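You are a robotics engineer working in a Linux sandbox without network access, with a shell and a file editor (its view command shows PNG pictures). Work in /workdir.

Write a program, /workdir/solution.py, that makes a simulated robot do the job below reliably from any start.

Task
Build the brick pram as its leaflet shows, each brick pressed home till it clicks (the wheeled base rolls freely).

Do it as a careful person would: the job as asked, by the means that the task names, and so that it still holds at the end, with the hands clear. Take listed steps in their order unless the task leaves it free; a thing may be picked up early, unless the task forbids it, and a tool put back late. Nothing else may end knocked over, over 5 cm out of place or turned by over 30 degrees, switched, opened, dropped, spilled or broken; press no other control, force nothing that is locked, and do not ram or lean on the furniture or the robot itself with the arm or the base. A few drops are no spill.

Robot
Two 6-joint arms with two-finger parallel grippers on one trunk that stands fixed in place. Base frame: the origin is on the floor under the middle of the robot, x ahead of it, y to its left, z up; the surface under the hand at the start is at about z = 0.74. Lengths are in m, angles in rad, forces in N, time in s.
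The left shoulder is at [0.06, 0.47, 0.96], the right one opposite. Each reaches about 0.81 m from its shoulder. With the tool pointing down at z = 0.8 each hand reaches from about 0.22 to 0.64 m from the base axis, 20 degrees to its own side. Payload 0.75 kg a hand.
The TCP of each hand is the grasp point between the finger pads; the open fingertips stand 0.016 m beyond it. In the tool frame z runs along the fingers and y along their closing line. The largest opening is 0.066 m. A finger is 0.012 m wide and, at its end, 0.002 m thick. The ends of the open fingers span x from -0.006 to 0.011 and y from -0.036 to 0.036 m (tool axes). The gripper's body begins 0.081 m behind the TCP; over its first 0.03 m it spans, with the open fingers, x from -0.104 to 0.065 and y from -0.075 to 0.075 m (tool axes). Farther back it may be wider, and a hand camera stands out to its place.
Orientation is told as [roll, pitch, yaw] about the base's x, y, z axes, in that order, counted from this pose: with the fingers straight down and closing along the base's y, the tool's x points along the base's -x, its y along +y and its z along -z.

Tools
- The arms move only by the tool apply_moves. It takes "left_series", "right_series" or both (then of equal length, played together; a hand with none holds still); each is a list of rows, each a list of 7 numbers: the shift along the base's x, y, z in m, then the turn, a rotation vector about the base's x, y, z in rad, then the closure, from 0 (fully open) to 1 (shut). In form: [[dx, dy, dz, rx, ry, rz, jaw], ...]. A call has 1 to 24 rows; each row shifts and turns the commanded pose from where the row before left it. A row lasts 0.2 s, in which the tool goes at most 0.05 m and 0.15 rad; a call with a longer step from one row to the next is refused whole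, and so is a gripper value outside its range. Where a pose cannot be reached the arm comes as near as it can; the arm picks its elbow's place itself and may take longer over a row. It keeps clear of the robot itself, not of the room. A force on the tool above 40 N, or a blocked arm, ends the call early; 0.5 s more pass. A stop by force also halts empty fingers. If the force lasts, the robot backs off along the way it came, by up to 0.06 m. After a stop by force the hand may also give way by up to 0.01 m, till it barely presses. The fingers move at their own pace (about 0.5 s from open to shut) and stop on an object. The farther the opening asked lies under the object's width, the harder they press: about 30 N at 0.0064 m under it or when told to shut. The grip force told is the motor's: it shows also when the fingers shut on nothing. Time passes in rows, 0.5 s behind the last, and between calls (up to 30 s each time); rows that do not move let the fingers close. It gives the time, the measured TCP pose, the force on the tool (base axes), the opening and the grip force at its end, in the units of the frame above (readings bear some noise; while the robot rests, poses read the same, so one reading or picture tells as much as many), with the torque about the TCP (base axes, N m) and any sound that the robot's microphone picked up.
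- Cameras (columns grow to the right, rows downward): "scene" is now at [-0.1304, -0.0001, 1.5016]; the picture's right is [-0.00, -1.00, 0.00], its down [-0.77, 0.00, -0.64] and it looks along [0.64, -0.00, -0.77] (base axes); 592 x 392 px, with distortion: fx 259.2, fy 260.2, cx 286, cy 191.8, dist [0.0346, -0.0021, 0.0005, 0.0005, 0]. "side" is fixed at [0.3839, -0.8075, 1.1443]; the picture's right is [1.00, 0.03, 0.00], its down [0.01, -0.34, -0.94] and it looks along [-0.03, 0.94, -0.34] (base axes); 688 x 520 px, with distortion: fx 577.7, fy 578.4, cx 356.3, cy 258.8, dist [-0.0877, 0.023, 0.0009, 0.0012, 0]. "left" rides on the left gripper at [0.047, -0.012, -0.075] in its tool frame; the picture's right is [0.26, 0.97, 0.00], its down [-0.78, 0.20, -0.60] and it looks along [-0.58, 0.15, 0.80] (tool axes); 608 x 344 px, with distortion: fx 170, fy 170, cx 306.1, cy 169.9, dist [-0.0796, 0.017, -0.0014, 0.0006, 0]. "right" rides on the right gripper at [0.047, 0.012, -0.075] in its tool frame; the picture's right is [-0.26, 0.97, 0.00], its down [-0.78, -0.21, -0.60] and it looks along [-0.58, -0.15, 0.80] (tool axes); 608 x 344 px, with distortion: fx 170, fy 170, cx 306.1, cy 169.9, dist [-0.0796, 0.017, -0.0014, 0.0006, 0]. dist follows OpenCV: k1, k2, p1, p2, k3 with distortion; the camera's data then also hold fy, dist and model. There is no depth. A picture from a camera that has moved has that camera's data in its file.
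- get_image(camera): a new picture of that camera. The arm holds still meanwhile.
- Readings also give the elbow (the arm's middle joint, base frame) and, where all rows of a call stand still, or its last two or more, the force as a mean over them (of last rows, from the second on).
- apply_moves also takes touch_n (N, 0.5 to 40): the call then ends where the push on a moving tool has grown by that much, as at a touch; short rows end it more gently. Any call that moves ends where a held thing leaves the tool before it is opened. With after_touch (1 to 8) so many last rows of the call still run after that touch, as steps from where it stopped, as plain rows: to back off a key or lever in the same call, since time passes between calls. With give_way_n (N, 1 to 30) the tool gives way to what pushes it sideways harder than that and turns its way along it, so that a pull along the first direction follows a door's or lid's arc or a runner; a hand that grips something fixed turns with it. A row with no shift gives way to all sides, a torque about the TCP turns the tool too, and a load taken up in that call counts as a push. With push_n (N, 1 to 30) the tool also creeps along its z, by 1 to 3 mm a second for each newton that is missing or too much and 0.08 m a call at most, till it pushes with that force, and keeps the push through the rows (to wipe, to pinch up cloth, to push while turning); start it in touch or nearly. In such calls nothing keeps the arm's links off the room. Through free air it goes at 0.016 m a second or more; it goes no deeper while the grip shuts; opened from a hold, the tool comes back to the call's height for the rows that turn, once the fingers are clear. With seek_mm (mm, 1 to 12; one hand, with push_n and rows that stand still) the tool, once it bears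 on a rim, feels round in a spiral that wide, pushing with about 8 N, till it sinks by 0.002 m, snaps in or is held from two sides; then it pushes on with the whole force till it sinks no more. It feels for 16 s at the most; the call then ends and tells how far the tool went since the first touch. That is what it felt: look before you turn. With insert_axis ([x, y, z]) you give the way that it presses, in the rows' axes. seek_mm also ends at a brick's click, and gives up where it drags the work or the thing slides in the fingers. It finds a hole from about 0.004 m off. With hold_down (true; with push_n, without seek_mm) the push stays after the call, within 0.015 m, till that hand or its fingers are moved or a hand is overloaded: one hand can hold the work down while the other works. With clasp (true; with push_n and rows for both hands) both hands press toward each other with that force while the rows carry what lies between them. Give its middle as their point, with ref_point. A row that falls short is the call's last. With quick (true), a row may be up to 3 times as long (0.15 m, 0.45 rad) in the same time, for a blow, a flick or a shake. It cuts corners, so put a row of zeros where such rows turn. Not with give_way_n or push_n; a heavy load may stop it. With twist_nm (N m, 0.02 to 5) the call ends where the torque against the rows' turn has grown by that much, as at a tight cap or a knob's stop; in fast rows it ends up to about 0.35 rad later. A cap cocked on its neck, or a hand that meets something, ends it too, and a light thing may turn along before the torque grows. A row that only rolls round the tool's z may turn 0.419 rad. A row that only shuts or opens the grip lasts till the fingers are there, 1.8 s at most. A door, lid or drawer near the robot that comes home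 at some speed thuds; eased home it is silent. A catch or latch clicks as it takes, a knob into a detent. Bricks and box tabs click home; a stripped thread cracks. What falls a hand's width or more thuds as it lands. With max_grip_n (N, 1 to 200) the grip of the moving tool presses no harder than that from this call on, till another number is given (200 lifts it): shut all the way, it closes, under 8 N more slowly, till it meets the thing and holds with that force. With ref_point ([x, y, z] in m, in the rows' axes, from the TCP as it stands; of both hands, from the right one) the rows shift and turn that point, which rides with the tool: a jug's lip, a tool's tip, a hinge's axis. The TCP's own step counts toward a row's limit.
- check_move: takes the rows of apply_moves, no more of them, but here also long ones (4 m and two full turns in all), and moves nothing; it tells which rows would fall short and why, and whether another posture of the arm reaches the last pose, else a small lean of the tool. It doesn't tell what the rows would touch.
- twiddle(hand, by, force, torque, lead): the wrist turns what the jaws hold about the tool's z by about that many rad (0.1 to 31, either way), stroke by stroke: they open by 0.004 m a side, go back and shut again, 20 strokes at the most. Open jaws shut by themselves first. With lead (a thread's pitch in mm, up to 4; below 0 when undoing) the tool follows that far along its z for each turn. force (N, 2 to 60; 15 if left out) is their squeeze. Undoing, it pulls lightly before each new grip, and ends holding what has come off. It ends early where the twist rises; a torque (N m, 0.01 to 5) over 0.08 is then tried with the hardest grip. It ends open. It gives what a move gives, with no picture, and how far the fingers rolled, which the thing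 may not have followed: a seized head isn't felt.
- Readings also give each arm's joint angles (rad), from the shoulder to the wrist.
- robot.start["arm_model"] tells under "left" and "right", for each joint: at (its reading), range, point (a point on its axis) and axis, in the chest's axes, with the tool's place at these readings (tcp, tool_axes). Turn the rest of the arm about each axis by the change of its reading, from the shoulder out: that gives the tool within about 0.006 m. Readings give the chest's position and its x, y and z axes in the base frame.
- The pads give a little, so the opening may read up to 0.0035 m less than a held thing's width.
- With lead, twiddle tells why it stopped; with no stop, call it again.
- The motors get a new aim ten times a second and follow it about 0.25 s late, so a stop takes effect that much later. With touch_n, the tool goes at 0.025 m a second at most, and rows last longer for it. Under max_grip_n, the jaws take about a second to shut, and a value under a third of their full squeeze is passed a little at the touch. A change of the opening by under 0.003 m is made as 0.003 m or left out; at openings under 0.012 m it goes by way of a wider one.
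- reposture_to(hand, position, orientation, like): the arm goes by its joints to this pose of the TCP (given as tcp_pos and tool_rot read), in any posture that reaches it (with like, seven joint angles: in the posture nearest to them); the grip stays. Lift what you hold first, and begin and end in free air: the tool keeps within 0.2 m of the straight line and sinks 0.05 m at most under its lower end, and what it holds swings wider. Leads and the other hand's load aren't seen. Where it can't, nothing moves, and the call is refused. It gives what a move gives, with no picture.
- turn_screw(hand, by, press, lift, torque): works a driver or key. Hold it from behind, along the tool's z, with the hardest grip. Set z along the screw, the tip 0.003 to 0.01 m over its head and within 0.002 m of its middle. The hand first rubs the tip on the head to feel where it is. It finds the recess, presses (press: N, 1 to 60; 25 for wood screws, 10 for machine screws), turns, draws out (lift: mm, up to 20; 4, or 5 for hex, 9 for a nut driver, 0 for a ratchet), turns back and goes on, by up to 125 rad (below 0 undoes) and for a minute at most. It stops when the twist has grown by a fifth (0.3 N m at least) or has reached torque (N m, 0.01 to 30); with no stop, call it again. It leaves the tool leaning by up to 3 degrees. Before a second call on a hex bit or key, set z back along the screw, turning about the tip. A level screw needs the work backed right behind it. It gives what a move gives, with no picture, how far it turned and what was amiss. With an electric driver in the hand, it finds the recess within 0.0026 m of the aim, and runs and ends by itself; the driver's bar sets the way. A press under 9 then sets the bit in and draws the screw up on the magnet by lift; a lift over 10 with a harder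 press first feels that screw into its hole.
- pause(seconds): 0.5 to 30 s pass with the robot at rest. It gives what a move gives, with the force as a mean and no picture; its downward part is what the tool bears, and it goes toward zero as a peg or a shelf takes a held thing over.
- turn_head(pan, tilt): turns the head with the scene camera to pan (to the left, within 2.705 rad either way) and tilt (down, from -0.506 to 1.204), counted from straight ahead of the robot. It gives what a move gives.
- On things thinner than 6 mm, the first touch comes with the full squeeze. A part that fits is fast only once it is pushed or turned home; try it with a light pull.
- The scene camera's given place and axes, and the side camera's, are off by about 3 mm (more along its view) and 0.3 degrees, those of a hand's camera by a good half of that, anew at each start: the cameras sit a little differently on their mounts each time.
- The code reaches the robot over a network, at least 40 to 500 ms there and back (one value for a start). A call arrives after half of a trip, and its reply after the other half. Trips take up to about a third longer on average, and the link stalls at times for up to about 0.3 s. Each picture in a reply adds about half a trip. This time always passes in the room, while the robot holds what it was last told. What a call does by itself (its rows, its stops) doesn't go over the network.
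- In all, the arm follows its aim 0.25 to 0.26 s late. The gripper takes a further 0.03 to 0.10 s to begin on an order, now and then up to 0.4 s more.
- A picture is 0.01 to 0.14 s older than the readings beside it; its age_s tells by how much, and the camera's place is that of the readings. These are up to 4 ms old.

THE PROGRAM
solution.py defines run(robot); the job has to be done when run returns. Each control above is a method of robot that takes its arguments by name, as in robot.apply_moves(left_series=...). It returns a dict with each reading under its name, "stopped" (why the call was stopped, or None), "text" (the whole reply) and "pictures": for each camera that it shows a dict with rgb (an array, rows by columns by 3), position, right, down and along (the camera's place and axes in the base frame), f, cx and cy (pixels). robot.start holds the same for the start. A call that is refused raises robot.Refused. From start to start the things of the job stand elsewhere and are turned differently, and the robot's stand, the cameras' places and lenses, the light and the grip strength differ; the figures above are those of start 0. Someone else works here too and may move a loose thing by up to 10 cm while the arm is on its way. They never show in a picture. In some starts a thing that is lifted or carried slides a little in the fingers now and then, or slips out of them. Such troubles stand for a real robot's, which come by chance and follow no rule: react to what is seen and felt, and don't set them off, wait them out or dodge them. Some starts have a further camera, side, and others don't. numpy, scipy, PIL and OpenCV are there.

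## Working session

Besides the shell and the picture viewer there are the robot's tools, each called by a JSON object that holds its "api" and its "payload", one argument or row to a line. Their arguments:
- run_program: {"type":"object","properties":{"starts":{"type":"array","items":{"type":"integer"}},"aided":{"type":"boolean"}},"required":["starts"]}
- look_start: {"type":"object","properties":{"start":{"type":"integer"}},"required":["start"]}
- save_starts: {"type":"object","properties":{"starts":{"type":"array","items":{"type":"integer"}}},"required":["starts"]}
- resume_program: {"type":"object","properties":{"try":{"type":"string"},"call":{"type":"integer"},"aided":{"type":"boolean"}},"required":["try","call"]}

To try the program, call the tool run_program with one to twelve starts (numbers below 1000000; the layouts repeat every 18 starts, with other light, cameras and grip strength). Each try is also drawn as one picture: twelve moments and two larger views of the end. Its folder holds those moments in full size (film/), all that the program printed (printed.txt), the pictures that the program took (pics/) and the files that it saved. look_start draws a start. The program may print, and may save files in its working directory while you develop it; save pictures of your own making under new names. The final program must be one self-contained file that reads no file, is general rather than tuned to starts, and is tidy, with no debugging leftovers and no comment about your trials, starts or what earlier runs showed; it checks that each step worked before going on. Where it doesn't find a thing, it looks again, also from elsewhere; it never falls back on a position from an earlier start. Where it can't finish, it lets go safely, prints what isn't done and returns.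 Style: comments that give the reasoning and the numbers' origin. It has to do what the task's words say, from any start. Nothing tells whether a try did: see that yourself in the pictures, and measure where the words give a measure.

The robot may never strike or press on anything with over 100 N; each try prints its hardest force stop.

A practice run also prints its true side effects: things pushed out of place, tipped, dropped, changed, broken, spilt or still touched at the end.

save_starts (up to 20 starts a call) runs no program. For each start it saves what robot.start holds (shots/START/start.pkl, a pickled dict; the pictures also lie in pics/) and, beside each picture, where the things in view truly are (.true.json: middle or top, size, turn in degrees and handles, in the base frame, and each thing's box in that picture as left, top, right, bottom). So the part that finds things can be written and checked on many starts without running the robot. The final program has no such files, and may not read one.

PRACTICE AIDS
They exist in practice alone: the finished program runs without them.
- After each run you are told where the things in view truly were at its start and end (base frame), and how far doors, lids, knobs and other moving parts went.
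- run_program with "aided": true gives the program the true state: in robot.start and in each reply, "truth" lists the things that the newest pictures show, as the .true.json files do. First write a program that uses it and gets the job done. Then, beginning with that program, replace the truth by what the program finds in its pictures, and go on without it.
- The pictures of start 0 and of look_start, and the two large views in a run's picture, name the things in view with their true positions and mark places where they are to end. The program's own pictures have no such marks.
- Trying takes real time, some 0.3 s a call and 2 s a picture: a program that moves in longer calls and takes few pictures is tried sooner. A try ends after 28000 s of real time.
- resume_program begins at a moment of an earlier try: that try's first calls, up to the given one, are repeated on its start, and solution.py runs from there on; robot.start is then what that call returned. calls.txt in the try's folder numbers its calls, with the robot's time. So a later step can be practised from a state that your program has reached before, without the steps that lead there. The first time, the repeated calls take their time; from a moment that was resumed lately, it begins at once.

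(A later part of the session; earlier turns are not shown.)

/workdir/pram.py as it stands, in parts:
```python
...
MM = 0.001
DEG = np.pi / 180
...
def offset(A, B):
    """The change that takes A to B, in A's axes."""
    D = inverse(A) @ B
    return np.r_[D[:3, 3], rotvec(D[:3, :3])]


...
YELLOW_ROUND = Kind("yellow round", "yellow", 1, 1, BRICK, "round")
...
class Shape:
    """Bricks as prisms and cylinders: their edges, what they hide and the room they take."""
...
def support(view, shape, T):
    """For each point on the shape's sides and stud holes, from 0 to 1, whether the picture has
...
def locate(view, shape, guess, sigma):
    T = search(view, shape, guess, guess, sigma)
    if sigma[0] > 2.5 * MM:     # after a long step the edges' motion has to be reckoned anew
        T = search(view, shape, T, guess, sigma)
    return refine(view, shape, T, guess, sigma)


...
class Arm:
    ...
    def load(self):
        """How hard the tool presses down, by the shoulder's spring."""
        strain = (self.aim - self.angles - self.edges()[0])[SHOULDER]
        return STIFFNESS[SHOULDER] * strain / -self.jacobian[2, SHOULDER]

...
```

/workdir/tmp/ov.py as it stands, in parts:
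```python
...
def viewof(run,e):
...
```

```bash
cd /workdir; cat src/c_vision.py; sed -n 1,30p src/a_head.py
```

```text
# ---------------------------------------------------------------------------------------------
# Pictures: colours give a thing's place to some millimetres, edges to a tenth of one.
# ---------------------------------------------------------------------------------------------

def sample(image, pixels):
    flat = pixels.reshape(-1, pixels.shape[-2], 2).astype(np.float32)
    values = cv2.remap(image, flat[..., 0], flat[..., 1], cv2.INTER_LINEAR,
                       borderMode=cv2.BORDER_REPLICATE)
    return values.reshape(*pixels.shape[:-1], -1)


def fill_hull(canvas, pixels, value):
    hull = cv2.convexHull(np.rint(np.clip(pixels, -2000, 2000) * 16).astype(np.int32))
    cv2.fillConvexPoly(canvas, hull, value, shift=4)


def grown(mask, pixels):
    disc = cv2.getStructuringElement(cv2.MORPH_ELLIPSE, (2 * pixels + 1, 2 * pixels + 1))
    return cv2.dilate(mask, disc)


class View:
    """A picture with its camera.  blind is 1 on the pixels that are to be left out; screens are
    the things (shape, pose, margin) that may stand before what is looked for."""

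    def __init__(self, picture):
        self.image = np.asarray(picture["rgb"], np.float32)
        self.size = np.array(self.image.shape[1::-1])
        u, _, v = np.linalg.svd(np.array([picture[k] for k in ("right", "down", "along")]).T)
        self.pose = pose(u @ v, picture["position"])
        self.focal = np.array([picture["f"], picture.get("fy", picture["f"])])
        self.centre = np.array([picture["cx"], picture["cy"]])
        self.distortion = np.array(picture.get("dist", [0] * 5), float)
        self.blind = np.zeros(self.image.shape[:2], np.float32)
        self.smooth = cv2.GaussianBlur(self.image, (0, 0), 0.6)
        self.gradient = [cv2.Sobel(self.smooth, cv2.CV_32F, i, 1 - i) / 8 for i in (1, 0)]
        self.colours, self.screens = {}, []

    def project(self, T, points):
        """The pixels of points that are given in the frame T."""
        seen = apply(inverse(self.pose) @ T, points)
        x, y = np.moveaxis(seen[..., :2] / np.maximum(seen[..., 2:], MM), -1, 0)
        k1, k2, p1, p2, k3 = self.distortion
        r = np.minimum(x * x + y * y, 6.0)      # the lens model holds only inside the picture
        gain = 1 + r * (k1 + r * (k2 + r * k3))
        return np.stack([x * gain + 2 * p1 * x * y + p2 * (r + 2 * x * x),
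                         y * gain + 2 * p2 * x * y + p1 * (r + 2 * y * y)], -1) \
            * self.focal + self.centre

    def on_level(self, pixel, z):
        """The point at the height z that a pixel shows."""
        matrix = pose(np.diag([*self.focal, 1]))[:3, :3]
        matrix[:2, 2] = self.centre
        ray = cv2.undistortPoints(np.array([[pixel]], float), matrix, self.distortion)[0, 0]
        ray = self.pose[:3, :3] @ np.r_[ray, 1]
        return self.pose[:3, 3] + ray * (z - self.pose[2, 3]) / min(ray[2], -0.05)

    def silhouette(self, shape, T):
        mask = np.zeros_like(self.blind)
        for _, corners in shape.patches:
            fill_hull(mask, self.project(T, corners), 1)
        return mask

    def board_colour(self):
        """The colour of the birch board, or None if too little of it is in view."""
        red, green, blue = np.moveaxis(self.smooth + 1, 2, 0)
        birch = ((red > 1.06 * green) & (red < 1.42 * green) & (blue > 0.56 * green)
                 & (blue < 0.86 * green) & (green > 80) & (self.blind == 0))
        if birch.sum() < 1500:
            return None
        pixels = self.smooth[birch]
        unclipped = pixels[pixels[:, 0] <= max(245, np.percentile(pixels[:, 0], 10))]
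        return np.median(unclipped / unclipped[:, 1:2], axis=0) * np.median(pixels[:, 1])

    def sort_colours(self, board):
        """Tells for each pixel, from 0 to 1, how much it is of each colour.  Ratios to the
        board's colour cancel light and colour cast.  On that scale grey lies at red -0.16, blue
        0.27, and each limit lies where a blurred border is half brick and half board."""
        logs = np.log((self.smooth + 10) / (board + 10)).astype(np.float32)
        red, blue, light = logs[..., 0] - logs[..., 1], logs[..., 2] - logs[..., 1], logs.mean(2)
        from_grey, green = np.hypot(red + 0.16, blue - 0.27), -red - blue
        self.colours = {
            "blue": ramp(blue, 0.33, 0.5) * ramp(red, 0.05, -0.08),
            "red": ramp(red, 0.17, 0.43) * ramp(blue, 0.45, 0.35) * ramp(blue, -0.3, -0.15),
            "pink": ramp(red, 0.04, 0.14) * ramp(red, 0.6, 0.45) * ramp(blue, 0.16, 0.3)
            * ramp(light, -0.6, -0.35),
            "yellow": ramp(blue, -0.15, -0.35) * ramp(red, 0.5, 0.35),
            "white": ramp(from_grey, 0.19, 0.11) * ramp(green, 0, -0.06) * ramp(light, -0.5, -0.25),
            "dark": ramp(-light - from_grey, 0.1, 0.35) * ramp(from_grey, 0.55, 0.42)
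            * ramp(green, 0.12, 0.06),
            "board": ramp(np.hypot(red, blue), 0.2, 0.14) * ramp(light, -0.6, -0.4),
            "table": ramp(green, 0.04, 0.08) * ramp(red, -0.12, -0.18) * ramp(light, -0.8, -0.6),
        }


Sighting = namedtuple("Sighting", "pose score fill")


def spot(view, shape, T, yaws, radius):
    """Slides and turns the shape's coloured silhouette over the picture, up to radius from T
    and at T's height.  score: the pixels that fit less those that don't, and less the same colour
    all round it, so that a wide area of that colour scores 0; fill: the score per pixel."""
    middle = apply(T, shape.corners().mean(0))
    pixel = view.project(np.eye(4), middle)
    scale = view.focal[0] / np.linalg.norm(middle - view.pose[:3, 3])
    slide, margin = int(np.ceil(radius * scale)), int(np.ceil(4 * MM * scale))
    half = int(min(np.abs(view.project(T, shape.corners()) - pixel).max() * 1.4, 200)) + margin + 3
    size, corner = 2 * half + 1, np.rint(pixel).astype(int) - half
    window = np.float32([[1, 0, slide - corner[0]], [0, 1, slide - corner[1]]])
    names = list(dict.fromkeys(colour for colour, _ in shape.patches))
    *layers, seen = [cv2.warpAffine(layer * (1 - view.blind), window, (size + 2 * slide,) * 2)
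                     for layer in [view.colours[name] for name in names] + [1]]
    best = None
    for yaw in yaws:
        turned = pose(p=middle) @ pose(turn(Z * yaw)) @ pose(p=-middle) @ T
        eye = apply(inverse(turned), view.pose[:3, 3])
        canvas = np.zeros((3 * size, 3 * size), np.uint8)       # drawn finer, for soft borders
        for colour, corners in sorted(shape.patches,
                                      key=lambda patch: -np.linalg.norm(patch[1].mean(0) - eye)):
            fill_hull(canvas, 3 * (view.project(turned, corners) - corner) + 1,
                      1 + names.index(colour))
        masks = [cv2.resize(np.float32(canvas == 1 + i), (size, size),
                            interpolation=cv2.INTER_AREA) for i in range(len(names))]
        whole = sum(masks)
        ring = grown(whole, margin + 1) - grown(whole, 1)
        masks[0] = masks[0] - 0.5 * ring * masks[0].sum() / max(ring.sum(), 1)
        scores = sum(cv2.matchTemplate(layer, kernel, cv2.TM_CCORR) for layer, kernel
                     in zip(layers + [seen], [2 * mask for mask in masks] + [-whole]))
        _, score, _, (u, v) = cv2.minMaxLoc(scores)
        if best is None or score > best.score:
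            area = max((seen[v:v + size, u:u + size] * whole).sum(), 0.2 * whole.sum(), 1)
            shift = view.on_level(pixel + (u - slide, v - slide), middle[2]) \
                - view.on_level(pixel, middle[2])
            best = Sighting(moved(turned, shift), score, score / area)
    return best


class Outline:
    """The visible edges of a shape at the pose T, two pixels apart, and how they move with T."""

    def __init__(self, view, shape, T):
        eye = apply(inverse(T), view.pose[:3, 3])
        points, tangents, stretches, sorts = shape.edges(
            eye, 2 * np.linalg.norm(eye) / view.focal[0])
        pixels = view.project(T, points)
        free = ((pixels > 3) & (pixels < view.size - 4)).all(1) \
            & (sample(view.blind, pixels)[:, 0] < 0.1)
        for screen, at, margin in view.screens:
            free &= ~screen.hides(apply(inverse(at), view.pose[:3, 3]),
                                  apply(inverse(at) @ T, points), margin)
        along = view.project(T, points + 0.1 * MM * tangents) - pixels
        along /= np.linalg.norm(along, axis=1)[:, None] + 1e-12
        # The two edges of a face that is seen nearly edge-on would both cling to one step in the
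        # picture and hold the pose there, so both are left out.
        lines = np.flatnonzero(sorts == LINE)
        i, j = lines[KDTree(pixels[lines]).query_pairs(2.8, output_type="ndarray")].T
        crowded = (np.abs((along[i] * along[j]).sum(1)) > 0.9) \
            & (np.linalg.norm(np.cross(points[i] - points[j], tangents[i]), axis=1) > 2 * MM)
        free[i[crowded]] = free[j[crowded]] = False
        if free.sum() < 20:
            raise Setback("too little of it is in view")
        points, self.pixels, self.sorts = points[free], pixels[free], sorts[free]
        self.stretches = np.unique(stretches[free], return_inverse=True)[1]
        self.tangents = along[free]
        self.normals = self.tangents[:, ::-1] * (-1, 1)
        self.motion = np.stack([view.project(nudged(T, 1e-5 * change), points) - self.pixels
                                for change in np.eye(6)], 2) / 1e-5
        self.motion_across = np.einsum("ni,nik->nk", self.normals, self.motion)
        members = np.float32(self.stretches == np.arange(self.stretches.max() + 1)[:, None])
        self.counts = members.sum(1)
        self.mean = members / self.counts[:, None]      # averages over each stretch
        self.stretch_sorts = np.rint(self.mean @ self.sorts)

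    def contrast(self, view, chosen, shifts):
        """The step in colour across the chosen stretches, at each of the shifts of their
        points.  The mean over a stretch keeps faint edges and loses the grain."""
        points = chosen[self.stretches]
        at = self.pixels[points, None] + (shifts if shifts.ndim == 2 else shifts[points])
        steps = sum(sample(view.gradient[i], at) * self.normals[points, i, None, None]
                    for i in (0, 1))
        means = self.mean[chosen][:, points] @ steps.reshape(len(steps), -1)
        return np.linalg.norm(means.reshape(len(means), -1, 3), axis=2)


def search(view, shape, T, guess, sigma, reach=14):
    """The pose, up to reach pixels from T, at which the edges have most contrast.  Random poses
    are scored on tables of contrast that are blurred less and less, and the best are varied."""
    outline = Outline(view, shape, T)
    sides = np.isin(outline.stretch_sorts, (LINE, CURVE))
    holes = outline.stretch_sorts == STUD_HOLE
    if not sides.any():
        raise Setback("none of its sides is in view")
    steps = np.arange(-reach, reach + 0.1, 0.5)
    contrast = outline.contrast(view, sides, steps[:, None] * outline.normals[:, None])
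    contrast = np.maximum(0, contrast - 0.8 * gaussian_filter1d(contrast, 4, mode="nearest"))
    side_table = contrast / (contrast + 2.5) * outline.counts[sides, None]
    side_motion = outline.mean[sides] @ outline.motion_across
    if holes.any():
        grid = np.stack(np.meshgrid(steps[::2], steps[::2]), -1)
        contrast = outline.contrast(view, holes, grid.reshape(-1, 2))
        hole_table = (contrast / (contrast + 10) * outline.counts[holes, None]).reshape(
            -1, *grid.shape[:2])
        hole_motion = np.einsum("gn,nik->gik", outline.mean[holes], outline.motion)
    expected = offset(T, guess)
    stiffness = (side_motion.T * outline.counts[sides]) @ side_motion / outline.counts[sides].sum()
    random = np.random.default_rng(0)
    changes = expected + random.normal(size=(6000, 6)) * sigma
    for blur, keep in ((2, 150), (1.6, 100), (1.3, 60), (1, 40), (0.8, 20), (0.6, 10), (0.4, 3)):
        table = gaussian_filter1d(side_table, 2 * blur)
        i = np.clip(np.rint((changes @ side_motion.T + reach) * 2), 0, 4 * reach).astype(int)
        scores = table[np.arange(len(table)), i].sum(1)
        scores -= (((changes - expected) / sigma) ** 2).sum(1)
        if holes.any():
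            table = gaussian_filter1d(gaussian_filter1d(hole_table, blur, 1), blur, 2)
            i = np.rint(np.einsum("dk,gik->dgi", changes, hole_motion) + reach)
            i = np.clip(i, 0, 2 * reach).astype(int)
            scores += table[np.arange(len(table)), i[..., 1], i[..., 0]].sum(1)
        best = changes[np.argsort(-scores)[:keep]]
        scatter = np.linalg.cholesky(np.linalg.inv(stiffness / (0.45 * blur) ** 2
                                                   + np.diag(4 / sigma ** 2)))
        changes = np.vstack([best, best[random.integers(keep, size=2000)]
                             + random.normal(size=(2000, 6)) @ scatter.T])
    return nudged(T, best[0])


def refine(view, shape, T, guess, sigma):
    """Pulls the edges onto the nearest steps in colour, to a fraction of a pixel.  Bright areas
    spread a little into dark ones; that bleed is fitted too, or it would falsify the distance."""
    prior, bleed = np.diag(1 / np.r_[sigma, 1] ** 2), 0.0
    for reach in (2.5, 1.5, 1.5):
        outline = Outline(view, shape, T)
        steps = np.arange(-reach - 1.5, reach + 1.6, 0.5)
        across = outline.pixels[:, None] + steps[:, None] * outline.normals[:, None]
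        profile = sum(sample(view.image, across + i * outline.tangents[:, None])
                      for i in (-1, 0, 1)) / 3
        rise = (profile[:, 3:] + profile[:, 2:-1] - profile[:, 1:-2] - profile[:, :-3]) / 2
        slope, sign = np.linalg.norm(rise, axis=2), np.tanh(rise[:, 1:-1].sum(2) / 20)
        before, here, after = slope[:, :-2], slope[:, 1:-1], slope[:, 2:]
        peaks = (steps[1:-4] + steps[4:-1]) / 2 \
            + 0.25 * (before - after) / np.minimum(before - 2 * here + after, -1e-6)
        strength = ((here >= before) & (here > after)) * here ** 2 / (here ** 2 + 12 ** 2)
        trust = np.array([0.4, 1, 1, 0.3])[outline.sorts]
        change = np.zeros(6)
        for width in reach * np.array([0.6, 0.45, 0.33, 0.33]):
            miss = (peaks - bleed * sign - (outline.motion_across @ change)[:, None]) / width
            weights = strength * np.exp(-0.5 * np.minimum(miss ** 2, 50))
            total = weights.sum(1) + 1e-9
            motion = np.c_[outline.motion_across, (weights * sign).sum(1) / total]
            weighted = motion.T * np.minimum(total, 1) * trust / max(1, 2 * width) ** 2
            *change, bleed = np.linalg.solve(
                weighted @ motion + prior,
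                weighted @ ((weights * peaks).sum(1) / total) + prior @ np.r_[offset(T, guess), 0])
        T = nudged(T, change)
    return T


def support(view, shape, T):
    """For each point on the shape's sides and stud holes, from 0 to 1, whether the picture has
    an edge there.  On a true edge the contrast is about three times that beside it."""
    outline = Outline(view, shape, T)
    steps = np.arange(-3, 3.1, 0.5)
    contrast = outline.contrast(view, outline.counts > 0, steps[:, None] * outline.normals[:, None])
    on = contrast[:, np.abs(steps) < 0.6].max(1)
    beside = contrast[:, np.abs(steps) > 1.4].mean(1)
    clear = np.array([2.1, 2.1, 2.6, 1.7])[outline.stretch_sorts.astype(int)]
    found = ramp(on / (beside + 1) / clear, 0.55, 1)
    return found[outline.stretches[outline.sorts != STUD_RIM]]


def locate(view, shape, guess, sigma):
    T = search(view, shape, guess, guess, sigma)
    if sigma[0] > 2.5 * MM:     # after a long step the edges' motion has to be reckoned anew
        T = search(view, shape, T, guess, sigma)
    return refine(view, shape, T, guess, sigma)


"""Builds the brick pram of the leaflet, brick by brick, in the leaflet's order.

For each brick the scene camera surveys the table, an arm and a grip are chosen that suit both
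the brick and its place, and the hand camera guides the pick and the setting down.  The arms are
too soft to be trusted to a millimetre, so all fine work goes by the pose of the held brick
against the pram, both measured in one picture.  Then the brick is pressed till it clicks.

Units are m, rad and N.  Poses are 4 x 4 matrices, small changes of pose are 6-vectors (shift,
rotation vector).
"""
import itertools
from collections import namedtuple

import cv2
import numpy as np
from scipy.ndimage import gaussian_filter1d
from scipy.optimize import linear_sum_assignment
from scipy.spatial import ConvexHull, KDTree
from scipy.spatial.transform import Rotation

MM = 0.001
DEG = np.pi / 180
X, Y, Z = np.eye(3)


class Setback(Exception):
    """A step did not work out; the robot tidies up, looks again and plans anew."""


# ---------------------------------------------------------------------------------------------
```

```bash
cd /workdir; for r in 019 020 021 024 028; do for d in runs/${r}_*; do echo $d $(stat -c '%y' $d/calls.txt | cut -c12-19) $(tail -1 $d/printed.txt | cut -c1-80); done; done; cat tmp/expop.py; nproc
```

```text
runs/019_start0 00:00:00 built 2 {'move': 130, 'pic': 80, 'calls': 210} 366s
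runs/019_start1 00:00:00 built 0 {'move': 55, 'pic': 20, 'calls': 75} 96s
runs/020_start1 00:00:00 no plan black 1x4 plate
runs/020_start11 00:00:00
runs/020_start14 00:00:00
runs/020_start16 00:00:00 no plan black 1x4 plate
runs/020_start3 00:00:00 no plan black 1x4 plate
runs/020_start7 00:00:00
runs/021_start0 00:00:00 built 1 {'move': 267, 'pic': 168, 'calls': 435} 948s
runs/021_start1 00:00:00 built 1 {'move': 234, 'pic': 138, 'calls': 372} 842s
runs/021_start2 00:00:00 built 2 {'move': 349, 'pic': 224, 'calls': 573} 1060s
runs/021_start4 00:00:00 built 2 {'move': 128, 'pic': 90, 'calls': 218} 396s
runs/024_start0 00:00:00 built 2 {'move': 155, 'pic': 96, 'calls': 251} 586s
runs/024_start1 00:00:00 built 2 {'move': 257, 'pic': 164, 'calls': 421} 909s
runs/024_start4 00:00:00 built 2 {'move': 266, 'pic': 195, 'calls': 461} 861s
runs/028_start0 00:00:00 built 11 {'move': 982, 'pic': 654, 'calls': 1636} 3994s
runs/028_start1 00:00:00 built 10 {'move': 613, 'pic': 377, 'calls': 990} 2585s
runs/028_start4 00:00:00 built 10 {'move': 889, 'pic': 604, 'calls': 1493} 3089s
import sys,pickle; sys.path.insert(0,'/workdir')
from pram import *
def setup(robot,run,call):
    LOG=pickle.load(open('/workdir/runs/%s/log.pkl'%run,'rb'))[0]
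    e=[e for k,e in LOG if k=='look' and e['call']==call][0]
    h=Hand(robot,e['side']); h.aim=e['aim'].copy(); h.lean=e['lean']; h.bias=e['bias']; h.closure=1.0
    h.heard=[]; f=h.call
    def call_(name,**k):
        r=f(name,**k)
        if r.get('heard'): h.heard.append(r['heard'])
        return r
    h.call=call_; h.z0=h.read_pose.copy()
    return h
def note(h,what,names=('round','one-by-four b','plate'),pic=True):
    out=''
    if pic:
        T=h.call('get_image',camera=h.side)['truth']
        for t in T:
            if ('base' in t['name'] or any(w in t['name'] for w in names) and 'blue' not in t['name'] and 'pink' not in t['name'] and t['centre'][2]>0.8):
                out+=' %s,%d,%d t%s'%(round(t['centre'][0]*1e3),round(t['centre'][1]*1e3),round(t['foot_top_z'][0]*1e3),t['tilt'])
    d=(h.read_pose[:3,3]-h.z0[:3,3])*1e3
    print('%-8s'%what,h.heard,'d %.1f %.1f %.1f'%tuple(d),'load %.1f w%.1f'%(h.load(),h.width*1e3),out); h.heard=[]
def pause(h,s): h._take(h.call('pause',seconds=s))
2
```

```bash
cd /workdir; cat src/d_survey.py; rm -f tmp/a.png; python3 tmp/ov.py runs/035_start0 1410 1422 1465 1467 1496 1504
```

```text
# ---------------------------------------------------------------------------------------------
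# The table as the scene camera sees it
# ---------------------------------------------------------------------------------------------

TABLE_Z = 0.74                  # as the task gives it
BOARD_Z = TABLE_Z + 9 * MM      # the board on which the set is laid out
# The part of the table that the arms reach, beyond the robot's own platform (x from, x to, y).
REACH_NEAR, REACH_FAR, REACH_WIDE = 0.19, 0.74, 0.70
PLATFORM_Z = 0.85
CLEAR_Z = BOARD_Z + 0.16        # with its TCP this high a hand passes over the finished pram


class Item:
    """A loose brick.  inspected: a hand camera has seen which one it is and how it lies.
    riding: it lies on the pram."""

    def __init__(self, kind, T, inspected=False, riding=False):
        self.kind, self.pose, self.inspected, self.riding = kind, T, inspected, riding
        self.shape = SHAPES[kind]

    def middle(self):
        return apply(self.pose, Z * self.kind.height / 2)

    def upright(self):
        return self.pose[2, 2] > 0.9


class Table:
    def __init__(self):
        self.board = None               # its corners (x, y)
        self.built = []                 # the slots that are filled
        self.pram = pram_shape([])
        self.pram_pose = None
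        self.items = []
        self.doubtful = None            # a slot whose brick may have been left on the pram
        self.rider = None               # that brick's pose on the pram, if it lies there loose
        self.phantoms = []              # items that a hand camera did not find

    def inside_board(self, point):
        """The point's distance from the board's edge; below 0 beside the board."""
        return cv2.pointPolygonTest(self.board, (float(point[0]), float(point[1])), True)

    def level(self, point):
        return BOARD_Z if self.inside_board(point) > 0 else TABLE_Z

    def missing(self):
        return [slot for line in LEAFLET for slot in line if slot not in self.built]

    def fill(self, slot):
        print(f"Fitted the {slot}.")
        self.built.append(slot)
        self.pram = pram_shape(self.built)
        self.doubtful, self.phantoms = None, []

    def pram_shapes(self):
        """What the pram may look like."""
        return [self.pram] + ([pram_shape(self.built + [self.doubtful])] if self.doubtful else [])

    def survey(self, view):
        self._limit(view, REACH_FAR)
        colour = view.board_colour()
        if colour is None:
            raise Setback("the board is not in view")
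        view.sort_colours(colour)
        self._find_board(view)
        self._limit(view, self.board[:, 0].max() + 0.02)    # the leaflet lies behind the board
        top = np.vstack([self._patch(view, "table", 0.15), self._patch(view, "board")])
        view.blind[:] = 1
        fill_hull(view.blind, top, 0)
        self._find_pram(view)
        taken = grown(view.silhouette(self.pram, self.pram_pose), 1) + grown(view.blind, 1)
        view.blind[:] = 0
        for phantom in self.phantoms:
            view.colours[phantom.kind.colour] *= 1 - view.silhouette(phantom.shape, phantom.pose)
        known, self.items = self.items, []
        for colour in ("blue", "red", "pink", "yellow", "white", "dark"):
            if colour == "dark":    # the blurred border of a blue brick is dark grey too
                taken += sum(grown(view.silhouette(item.shape, item.pose), 2)
                             for item in self.items if item.kind.colour == "blue")
            view.colours[colour] *= taken == 0
            self._find_bricks(view, colour, known)

    @staticmethod
    def _limit(view, far):
        corners = [(x, y * REACH_WIDE, TABLE_Z) for x in (REACH_NEAR, far) for y in (-1, 0, 1)]
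        view.blind[:] = 1
        fill_hull(view.blind, view.project(np.eye(4), np.array(corners)), 0)

    @staticmethod
    def _patch(view, colour, share=1):
        """The border of a colour's largest patch, and of those with this share of its size."""
        mask = np.uint8(view.colours[colour] * (1 - view.blind) > 0.5)
        mask = cv2.morphologyEx(mask, cv2.MORPH_OPEN, np.ones((3, 3), np.uint8))
        _, labels = cv2.connectedComponents(grown(mask, 2))
        sizes = np.bincount(labels[mask > 0], minlength=1)
        if sizes.max() < 1000:
            raise Setback(f"the {colour} is not in view")
        large = np.isin(labels, np.flatnonzero(sizes >= share * sizes.max()))
        return cv2.convexHull(cv2.findNonZero(mask * large))[:, 0]

    def _find_board(self, view):
        border = self._patch(view, "board")
        points = np.float32([view.on_level(pixel, BOARD_Z)[:2] for pixel in border])
        self.board = cv2.boxPoints(cv2.minAreaRect(points))

    def _find_pram(self, view):
        if self.pram_pose is None:
            self.pram_pose = pose(p=(*self.board.mean(0), BOARD_Z + DECK_HEIGHT))
        # The bare base looks the same from both ends; its end next to the robot gets the hood.
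        widest, sightings = 180 if len(self.built) > 3 else 80, []
        for shape in self.pram_shapes():
            sighting = Sighting(self.pram_pose, 0, 0)
            for yaws, radius in (([0], 0.3), (range(-widest, widest + 1, 10), 0.03),
                                 (range(-6, 7, 2), 0.01)):
                sighting = spot(view, shape, sighting.pose, np.array(yaws) * DEG, radius)
            sightings.append(sighting)
        best = max(sightings, key=lambda sighting: sighting.score)
        if best.fill < (0 if self.doubtful else 0.3):
            raise Setback("the pram is not in view")
        self.pram_pose = best.pose

    def _patch_fits(self, view, pixel, kinds):
        """How well each kind of brick explains the patch round a pixel."""
        fits = {}
        for kind in dict.fromkeys(kinds):
            point = view.on_level(pixel, BOARD_Z + BRICK / 2)
            point = view.on_level(pixel, self.level(point) + kind.height / 2)
            sighting = Sighting(pose(p=point - Z * kind.height / 2), 0, 0)
            span = 360 // len(symmetries(kind))
            for yaws, radius in ((range(0, span, 15), 0.02), (range(-9, 10, 3), 0.004)):
                sighting = spot(view, SHAPES[kind], sighting.pose, np.array(yaws) * DEG, radius)
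            fits[kind] = sighting
        return fits

    def _find_bricks(self, view, colour, known):
        """Peels a colour's patches off the picture, the largest first, and then deals the
        missing bricks out to them so that they fit best on the whole."""
        kinds = [slot.kind for slot in self.missing() if slot.kind.colour == colour]
        places = []
        for _ in range(len(kinds) + 6 if kinds else 0):
            patches = np.uint8(cv2.blur(view.colours[colour], (3, 3)) > 0.4)
            count, labels, stats, _ = cv2.connectedComponentsWithStats(patches)
            if count < 2:
                break
            patch = labels == 1 + stats[1:, cv2.CC_STAT_AREA].argmax()
            fits = self._patch_fits(view, np.argwhere(patch).mean(0)[::-1], kinds)
            kind = max(fits, key=lambda kind: fits[kind].score)
            covered = grown(view.silhouette(SHAPES[kind], fits[kind].pose), 2)
            if fits[kind].fill > -0.3 and covered[patch].any():
                places.append(fits)
            else:
                covered = grown(np.float32(patch), 1)
            view.colours[colour] *= 1 - covered
        choices = [[Item(kind, fits[kind].pose) for kind in kinds] for fits in places]
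        scores = np.array([[fits[kind].score for kind in kinds] for fits in places])
        # What a hand camera saw from close by holds as long as the brick stays in its place.
        for old, i, j in itertools.product(known, range(len(places)), range(len(kinds))):
            if (old.inspected and old.kind == kinds[j]
                    and np.linalg.norm((old.middle() - choices[i][j].middle())[:2]) < 9 * MM):
                choices[i][j], scores[i, j] = old, 1000
        if places:
            pairs = zip(*linear_sum_assignment(scores, maximize=True))
            self.items += [choices[i][j] for i, j in pairs]
```

View /workdir/tmp/a.png

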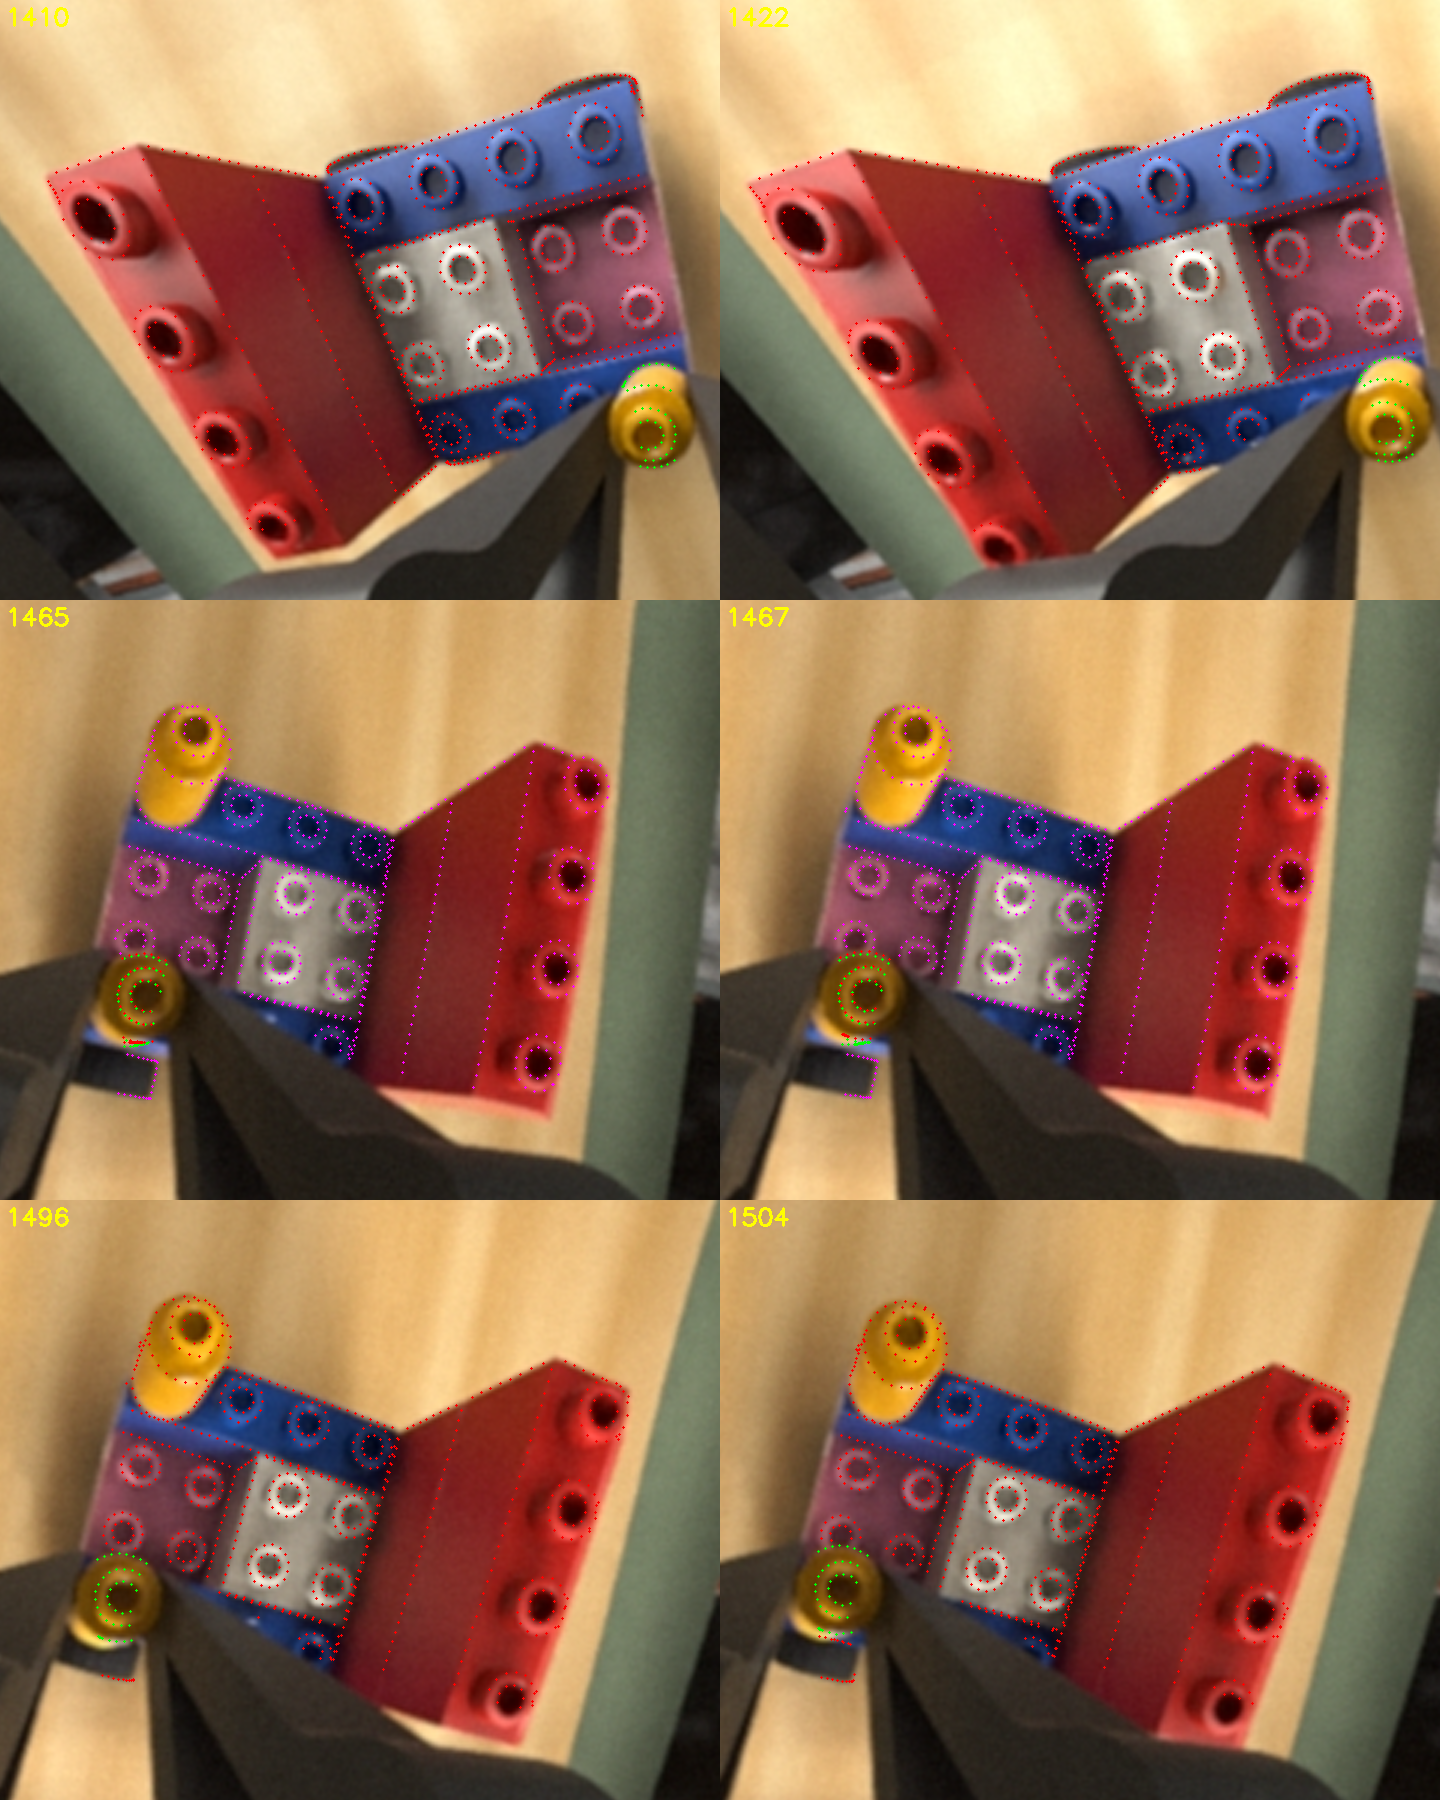

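```bash
cd /workdir; cat tmp/ov.py | head -50; python3 tmp/att.py 028s1 780 990 | cut -c1-230;  python3 tmp/att.py 028s4 1302 1500 | cut -c1-230
```

```text
"""overlay of logged locate results: ov.py RUN call [call...]"""
import sys,pickle,json,glob,cv2,numpy as np
sys.path.insert(0,'/workdir')
from pram import *
import pram
KINDS={k.name:k for k in list(SHAPES)}
def loadpic(run,call,cam):
    # pics are numbered by call (+offset)
    m=PICS(run)
    f=m[call]
    d=json.load(open(f[:-4]+'.json')) if glob.glob(f[:-4]+'.json') else json.load(open(run+'/pics/000_%s.json'%cam))
    d['rgb']=cv2.imread(f)[...,::-1].copy()
    return d
_P={}
def PICS(run):
    if run not in _P:
        F=[f for f in sorted(glob.glob(run+'/pics/*.png'),key=lambda f:int(f.split('/')[-1].split('_')[0])) if '/000_' not in f]
        C=[int(l.split()[0]) for l in open(run+'/calls.txt') if 'get_image' in l]
        _P[run]=dict(zip(C[len(C)-len(F):],F))
    return _P[run]
def shapeof(e):
    if e['key']=='pram': return Shape([(BASE,np.eye(4))]+[(KINDS[n],p) for n,p in e['built']])
    if e['key']=='fingers': return finger_outline(e['width'])
    return SHAPES[KINDS[e['key']]]
def viewof(run,e):
    v=View(loadpic(run,e['call'],e['cam'])); v.pose=e['vpose']
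    if e['key']!='fingers':
        for side in (-1,1):
            wedge=np.vstack([finger_section(e['width'],side,h) for h in (0,62*MM)])
            for c in (wedge,finger_knuckle(e['width'],side)): fill_hull(v.blind,v.project(e['tool'],c),1)
        v.blind=grown(v.blind,3)
    v.screens=[(shapeof(dict(e,key=k)),b,c) for k,b,c in e['screens']]
    return v
def draw(run,es,S=4,box=None):
    v=viewof(run,es[0]); im=cv2.resize(v.image[...,::-1].astype(np.uint8),None,fx=S,fy=S,interpolation=cv2.INTER_CUBIC); P=[]
    for e,col in zip(es,[(0,255,0),(0,0,255),(255,0,255),(0,255,255)]*9):
        if e['key']=='fingers': continue
        v=viewof(run,e); o=Outline(v,shapeof(e),e['T']); P.append(o.pixels)
        for p in o.pixels: cv2.circle(im,tuple(np.rint((p+0.5)*S-0.5).astype(int)),1,col,-1)
    P=np.vstack(P); c=(P.min(0)+P.max(0))/2; w,h=box or (240,200)
    M=np.float32([[1,0,-int((c[0]-w/2)*S)],[0,1,-int((c[1]-h/2)*S)]])
    im=cv2.warpAffine(im,M,(w*S,h*S)); cv2.putText(im,str(es[0]['call']),(5,25),0,0.8,(0,255,255),2)
    return im
if __name__=='__main__':
    run=sys.argv[1] if sys.argv[1]!='-' else sorted(glob.glob('runs/*'))[-1]
    run=glob.glob(run if '/' in run else 'runs/%s*'%run)[0]
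    LOG=pickle.load(open(run+'/log.pkl','rb'))[0]
    calls=list(map(int,sys.argv[2:])); S=4 if len(calls)<=2 else 3
    ims=[draw(run,[e for k,e in LOG if k=='loc' and e['call']==c],S) for c in calls]
    if len(ims)>1 and len(ims)%2: ims.append(ims[0]*0)
-- runs/028_start1
== 780 left yellow round -> [40. 24. 38.4] tilt 20  [-0.1 -0.9]  513
  805 n5 x0.80 r-0.1 p-0.1 w0.6 y/z/N: 0.5/5.4/4 0.1/5.4/3 -1.0/5.5/3 lift
  828 n6 x-0.62 r0.4 p0.2 w4.3 y/z/N: 2.5/3.4/4 2.3/1.2/2 2.4/1.1/2 2.3/1.2/2 2.2/1.0/2 2.1/1.1/1 STUCK 1.2 1.2 0.9 2.1 False end(0.28 0.93)
== 867 left wheeled base -> [40. 24. 38.4] tilt 20  [-0.2 -0.9]  510
== 874 right yellow round -> [ 40. -24. 38.4] tilt 20  [0.2 0.9]  483
  919 n16 x0.98 r0.2 p0.2 w1.8 y/z/N: -0.3/5.2/4 0.3/5.2/3 1.2/5.3/3 lift
  935 n2 x0.30 r-0.1 p0.0 w4.0 y/z/N: -2.0/5.2/3 -0.9/5.2/3 0.8/2.7/1 STUCK CLICK 0.9 0.9 True end(-0.41 0.59)
== 965 left wheeled base -> [ 40. -24. 38.4] tilt 20  [-0.2 -0.9]  529
 llow round of step 8: it is not where it was.
 he next brick is not in view or out of reach.
 he next brick is not in view or out of reach.
-- runs/028_start4
== 1302 right yellow round -> [ 40. -24. 38.4] tilt 20  [-0.2 0.9]  519
  1342 n14 x0.51 r-0.7 p-0.6 w2.3 y/z/N: -1.3/8.3/6 -1.2/8.3/5 -1.2/8.4/5 0.6/4.8/3 IN(x0.13) press CLICK 4.4 True end(0.02 0.50)
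== 1357 right wheeled base -> [ 40. -24. 38.4] tilt 20  [-0.1 0.9]  522
 llow round of step 8: it is not where it was.
== 1379 left wheeled base -> [ 40. -24. 38.4] tilt 20  [-0. -0.9]  488
== 1404 left wheeled base -> None tilt 20  [0.9 0. ]  516
== 1470 left yellow round -> [40. 24. 38.4] tilt 20  [-0. -0.9]  541
 llow round of step 8: it is not where it was.
== 1478 right yellow round -> [ 40. -24. 38.4] tilt 28  [0. 0.9]  531
 llow round of step 8: it is not where it was.
== 1486 left yellow round -> [40. 24. 38.4] tilt 20  [-0. -0.9]  541
 round of step 8: too little of it is in view.
```

```bash
cd /workdir; cat > tmp/tround.py <<'E'
import sys; sys.path.insert(0,'/workdir/tmp'); sys.path.insert(0,'/workdir')
from ov import *
import pram
np.set_printoptions(precision=2,suppress=True,linewidth=200)
cases=[('runs/035_start0',[1410,1414,1418,1420,1465,1467,1496,1500]),('runs/028_start1',[805,807,919,921,935]),]
import glob
for run,calls in cases:
    LOG=pickle.load(open(run+'/log.pkl','rb'))[0]
    for c in calls:
        es=[e for k,e in LOG if k=='loc' and e['call']==c]; g=[e for k,e in LOG if k=='gap' and e['call']==c]
        if not g: continue
        e=es[0]; P=es[-1]['T']; seat=P@g[0]['slot'][1]
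        v=viewof(run,e); out=''
        for r in (7.62,7.74,7.85):
            pram.ROUND_RADIUS=r*MM; sh=Shape([(YELLOW_ROUND,np.eye(4))])
            T=locate(v,sh,e['guess'],e['sigma']); d=offset(seat,T@g[0]['square'])
            out+=' | %5.2f %5.2f %5.2f %5.1f %5.1f s%.2f'%(*(d[:3]*1e3),*(d[3:5]/DEG),support(v,sh,T).mean())
        print(c,out)
E
python3 tmp/tround.py
```

```text
1410  |  0.45 -1.76  5.48  -0.9   0.2 s0.86 |  0.48 -1.87  5.36  -1.1   0.1 s0.86 |  0.50 -1.98  5.28  -1.3   0.0 s0.87
1414  |  0.43 -1.38  5.39  -0.8   0.3 s0.86 |  0.46 -1.50  5.26  -1.1   0.3 s0.86 |  0.49 -1.61  5.09  -1.3   0.1 s0.87
1418  |  0.04  0.27  1.39  -1.3   0.4 s0.86 |  0.06  0.16  1.25  -1.5   0.4 s0.86 |  0.08  0.06  1.11  -1.7   0.3 s0.86
1420  |  0.04  0.27  1.36  -1.0   0.3 s0.86 |  0.07  0.17  1.20  -1.2   0.2 s0.86 |  0.09  0.05  1.03  -1.4   0.1 s0.86
1465  |  0.45  2.58  5.50   0.7  -0.2 s0.44 |  0.53  2.49  5.42   0.5  -0.3 s0.49 |  0.51  2.39  5.52   0.3  -0.4 s0.47
1467  |  0.04  1.89  6.17  -0.2   1.1 s0.46 |  0.01  1.72  6.32  -0.6   1.2 s0.38 |  0.07  1.61  6.24  -0.8   1.1 s0.41
1496  |  0.98  0.93  5.97   1.3   0.2 s0.89 |  1.02  1.03  5.94   1.4   0.3 s0.81 |  1.02  1.20  6.03   1.6   0.4 s0.78
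1500  |  0.76 -1.14  5.52   1.0   0.1 s0.91 |  0.78 -1.12  5.44   1.0   0.2 s0.81 |  0.81 -1.00  5.48   1.1   0.2 s0.71
805  |  0.80  0.53  5.39  -0.1  -0.1 s0.88 |  0.74  0.67  5.22   0.2  -0.1 s0.84 |  0.69  0.79  5.06   0.4  -0.1 s0.79
807  |  0.83  0.07  5.44   0.0  -0.2 s0.93 |  0.76  0.21  5.24   0.3  -0.2 s0.84 |  0.71  0.33  5.04   0.5  -0.1 s0.82
919  |  0.98 -0.33  5.23   0.2   0.2 s0.93 |  1.02 -0.41  5.13   0.0   0.1 s0.89 |  1.07 -0.48  5.11  -0.2  -0.0 s0.91
921  |  0.96  0.29  5.17   0.1   0.2 s0.95 |  1.01  0.22  5.13  -0.1   0.1 s0.89 |  1.04  0.15  5.02  -0.3   0.0 s0.90
935  |  0.30 -2.00  5.25  -0.1   0.0 s0.91 |  0.34 -2.11  5.05  -0.3  -0.1 s0.85 |  0.36 -2.20  4.96  -0.5  -0.1 s0.86
```

```bash
cd /workdir; cat tmp/tplan.py; ls shots | tr '\n' ' '; cat tmp/ed.py
```

```text
import sys; sys.path.insert(0,'/workdir/tmp')
from tsurvey import *
class R: pass
def true_item(x):
    k=NAME[x['name']]; yaw=x['yaw']-(0 if 'slope' in x['name'] else 90)
    if x['tilt']>45: T=pose(turn(Z*yaw*DEG),(*x['centre'][:2],x['foot_top_z'][0]+.001))@rests(k)[1]
    else: T=pose(turn(Z*yaw*DEG),(*x['centre'][:2],x['foot_top_z'][0]))
    return Item(k,T)
def d(plan,start):
    g=plan.grip; T=plan.goal@g.tool
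    return '%s%+d%s(%d,%d)'%(plan.hand.side[0].upper(),round(g.tilt/DEG),'xyXY'[np.argmax(np.r_[T[:2,0],-T[:2,0]])].swapcase(),plan.hand.stretch(start@g.tool)*1e3,plan.hand.stretch(T)*1e3)
if __name__=='__main__':
  for s in map(int,sys.argv[1:]) if sys.argv[1:] else range(18):
    st=pickle.load(open(f'shots/{s}/start.pkl','rb')); v=View(st['pictures']['scene']); truth=json.load(open(f'shots/{s}/pics/000_scene.true.json'))['things']
    allt={}
    for cam in('scene','left','right','side'):
        try:
            for x in json.load(open(f'shots/{s}/pics/000_{cam}.true.json'))['things']: allt[(x['name'],tuple(x['centre']))]=x
        except FileNotFoundError: pass
    truth=list(allt.values())
    t=Table(); t.survey(v); r=R(); r.start=st; H=[Hand(r,h) for h in('left','right')]; P=Planner(t,H)
    t.items=[true_item(x) for x in truth if x['name'] in NAME]; b=[x for x in truth if 'base' in x['name']][0]; t.pram_pose=pose(p=(*b['centre'][:2],BOARD_Z+DECK_HEIGHT))
    out=[]; t0=time.time()
    for it in range(40):
        if not t.missing(): break
        p=P.next_plan()
        if not p: out.append('STUCK'); break
        if p.item is t.pram: out.append('pram->%.2f,%.2f '%tuple(p.goal[:2,3])+d(p,t.pram_pose)); t.pram_pose=p.goal
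        elif p.slot: out.append('.'); t.fill(p.slot); t.items.remove(p.item)
        else: out.append('MOVE '+p.item.kind.name+d(p,p.item.pose)+' up %.2f'%p.goal[2,2]); p.item.pose=p.goal if p.goal[2,2]<0.9 or p.goal[2,2]>0.999 else pose(p=(*p.goal[:2,3],BOARD_Z))
    print(s,'%.0fs'%(time.time()-t0),' '.join(out))
0 1 10 11 12 13 14 15 16 17 2 3 4 5 6 7 8 9 def sub(f,a,b,cnt=1):
    f=f if '/' in f else [x for x in __import__('glob').glob('/workdir/src/%s_*'%f)][0]
    s=open(f).read(); assert a in s,(f,a[:60]); open(f,'w').write(s.replace(a,b,cnt))
def between(f,a,b,new):
    f=f if '/' in f else [x for x in __import__('glob').glob('/workdir/src/%s_*'%f)][0]
    s=open(f).read(); i=s.index(a); j=s.index(b,i+1) if b else len(s); open(f,'w').write(s[:i]+new+s[j:])
```

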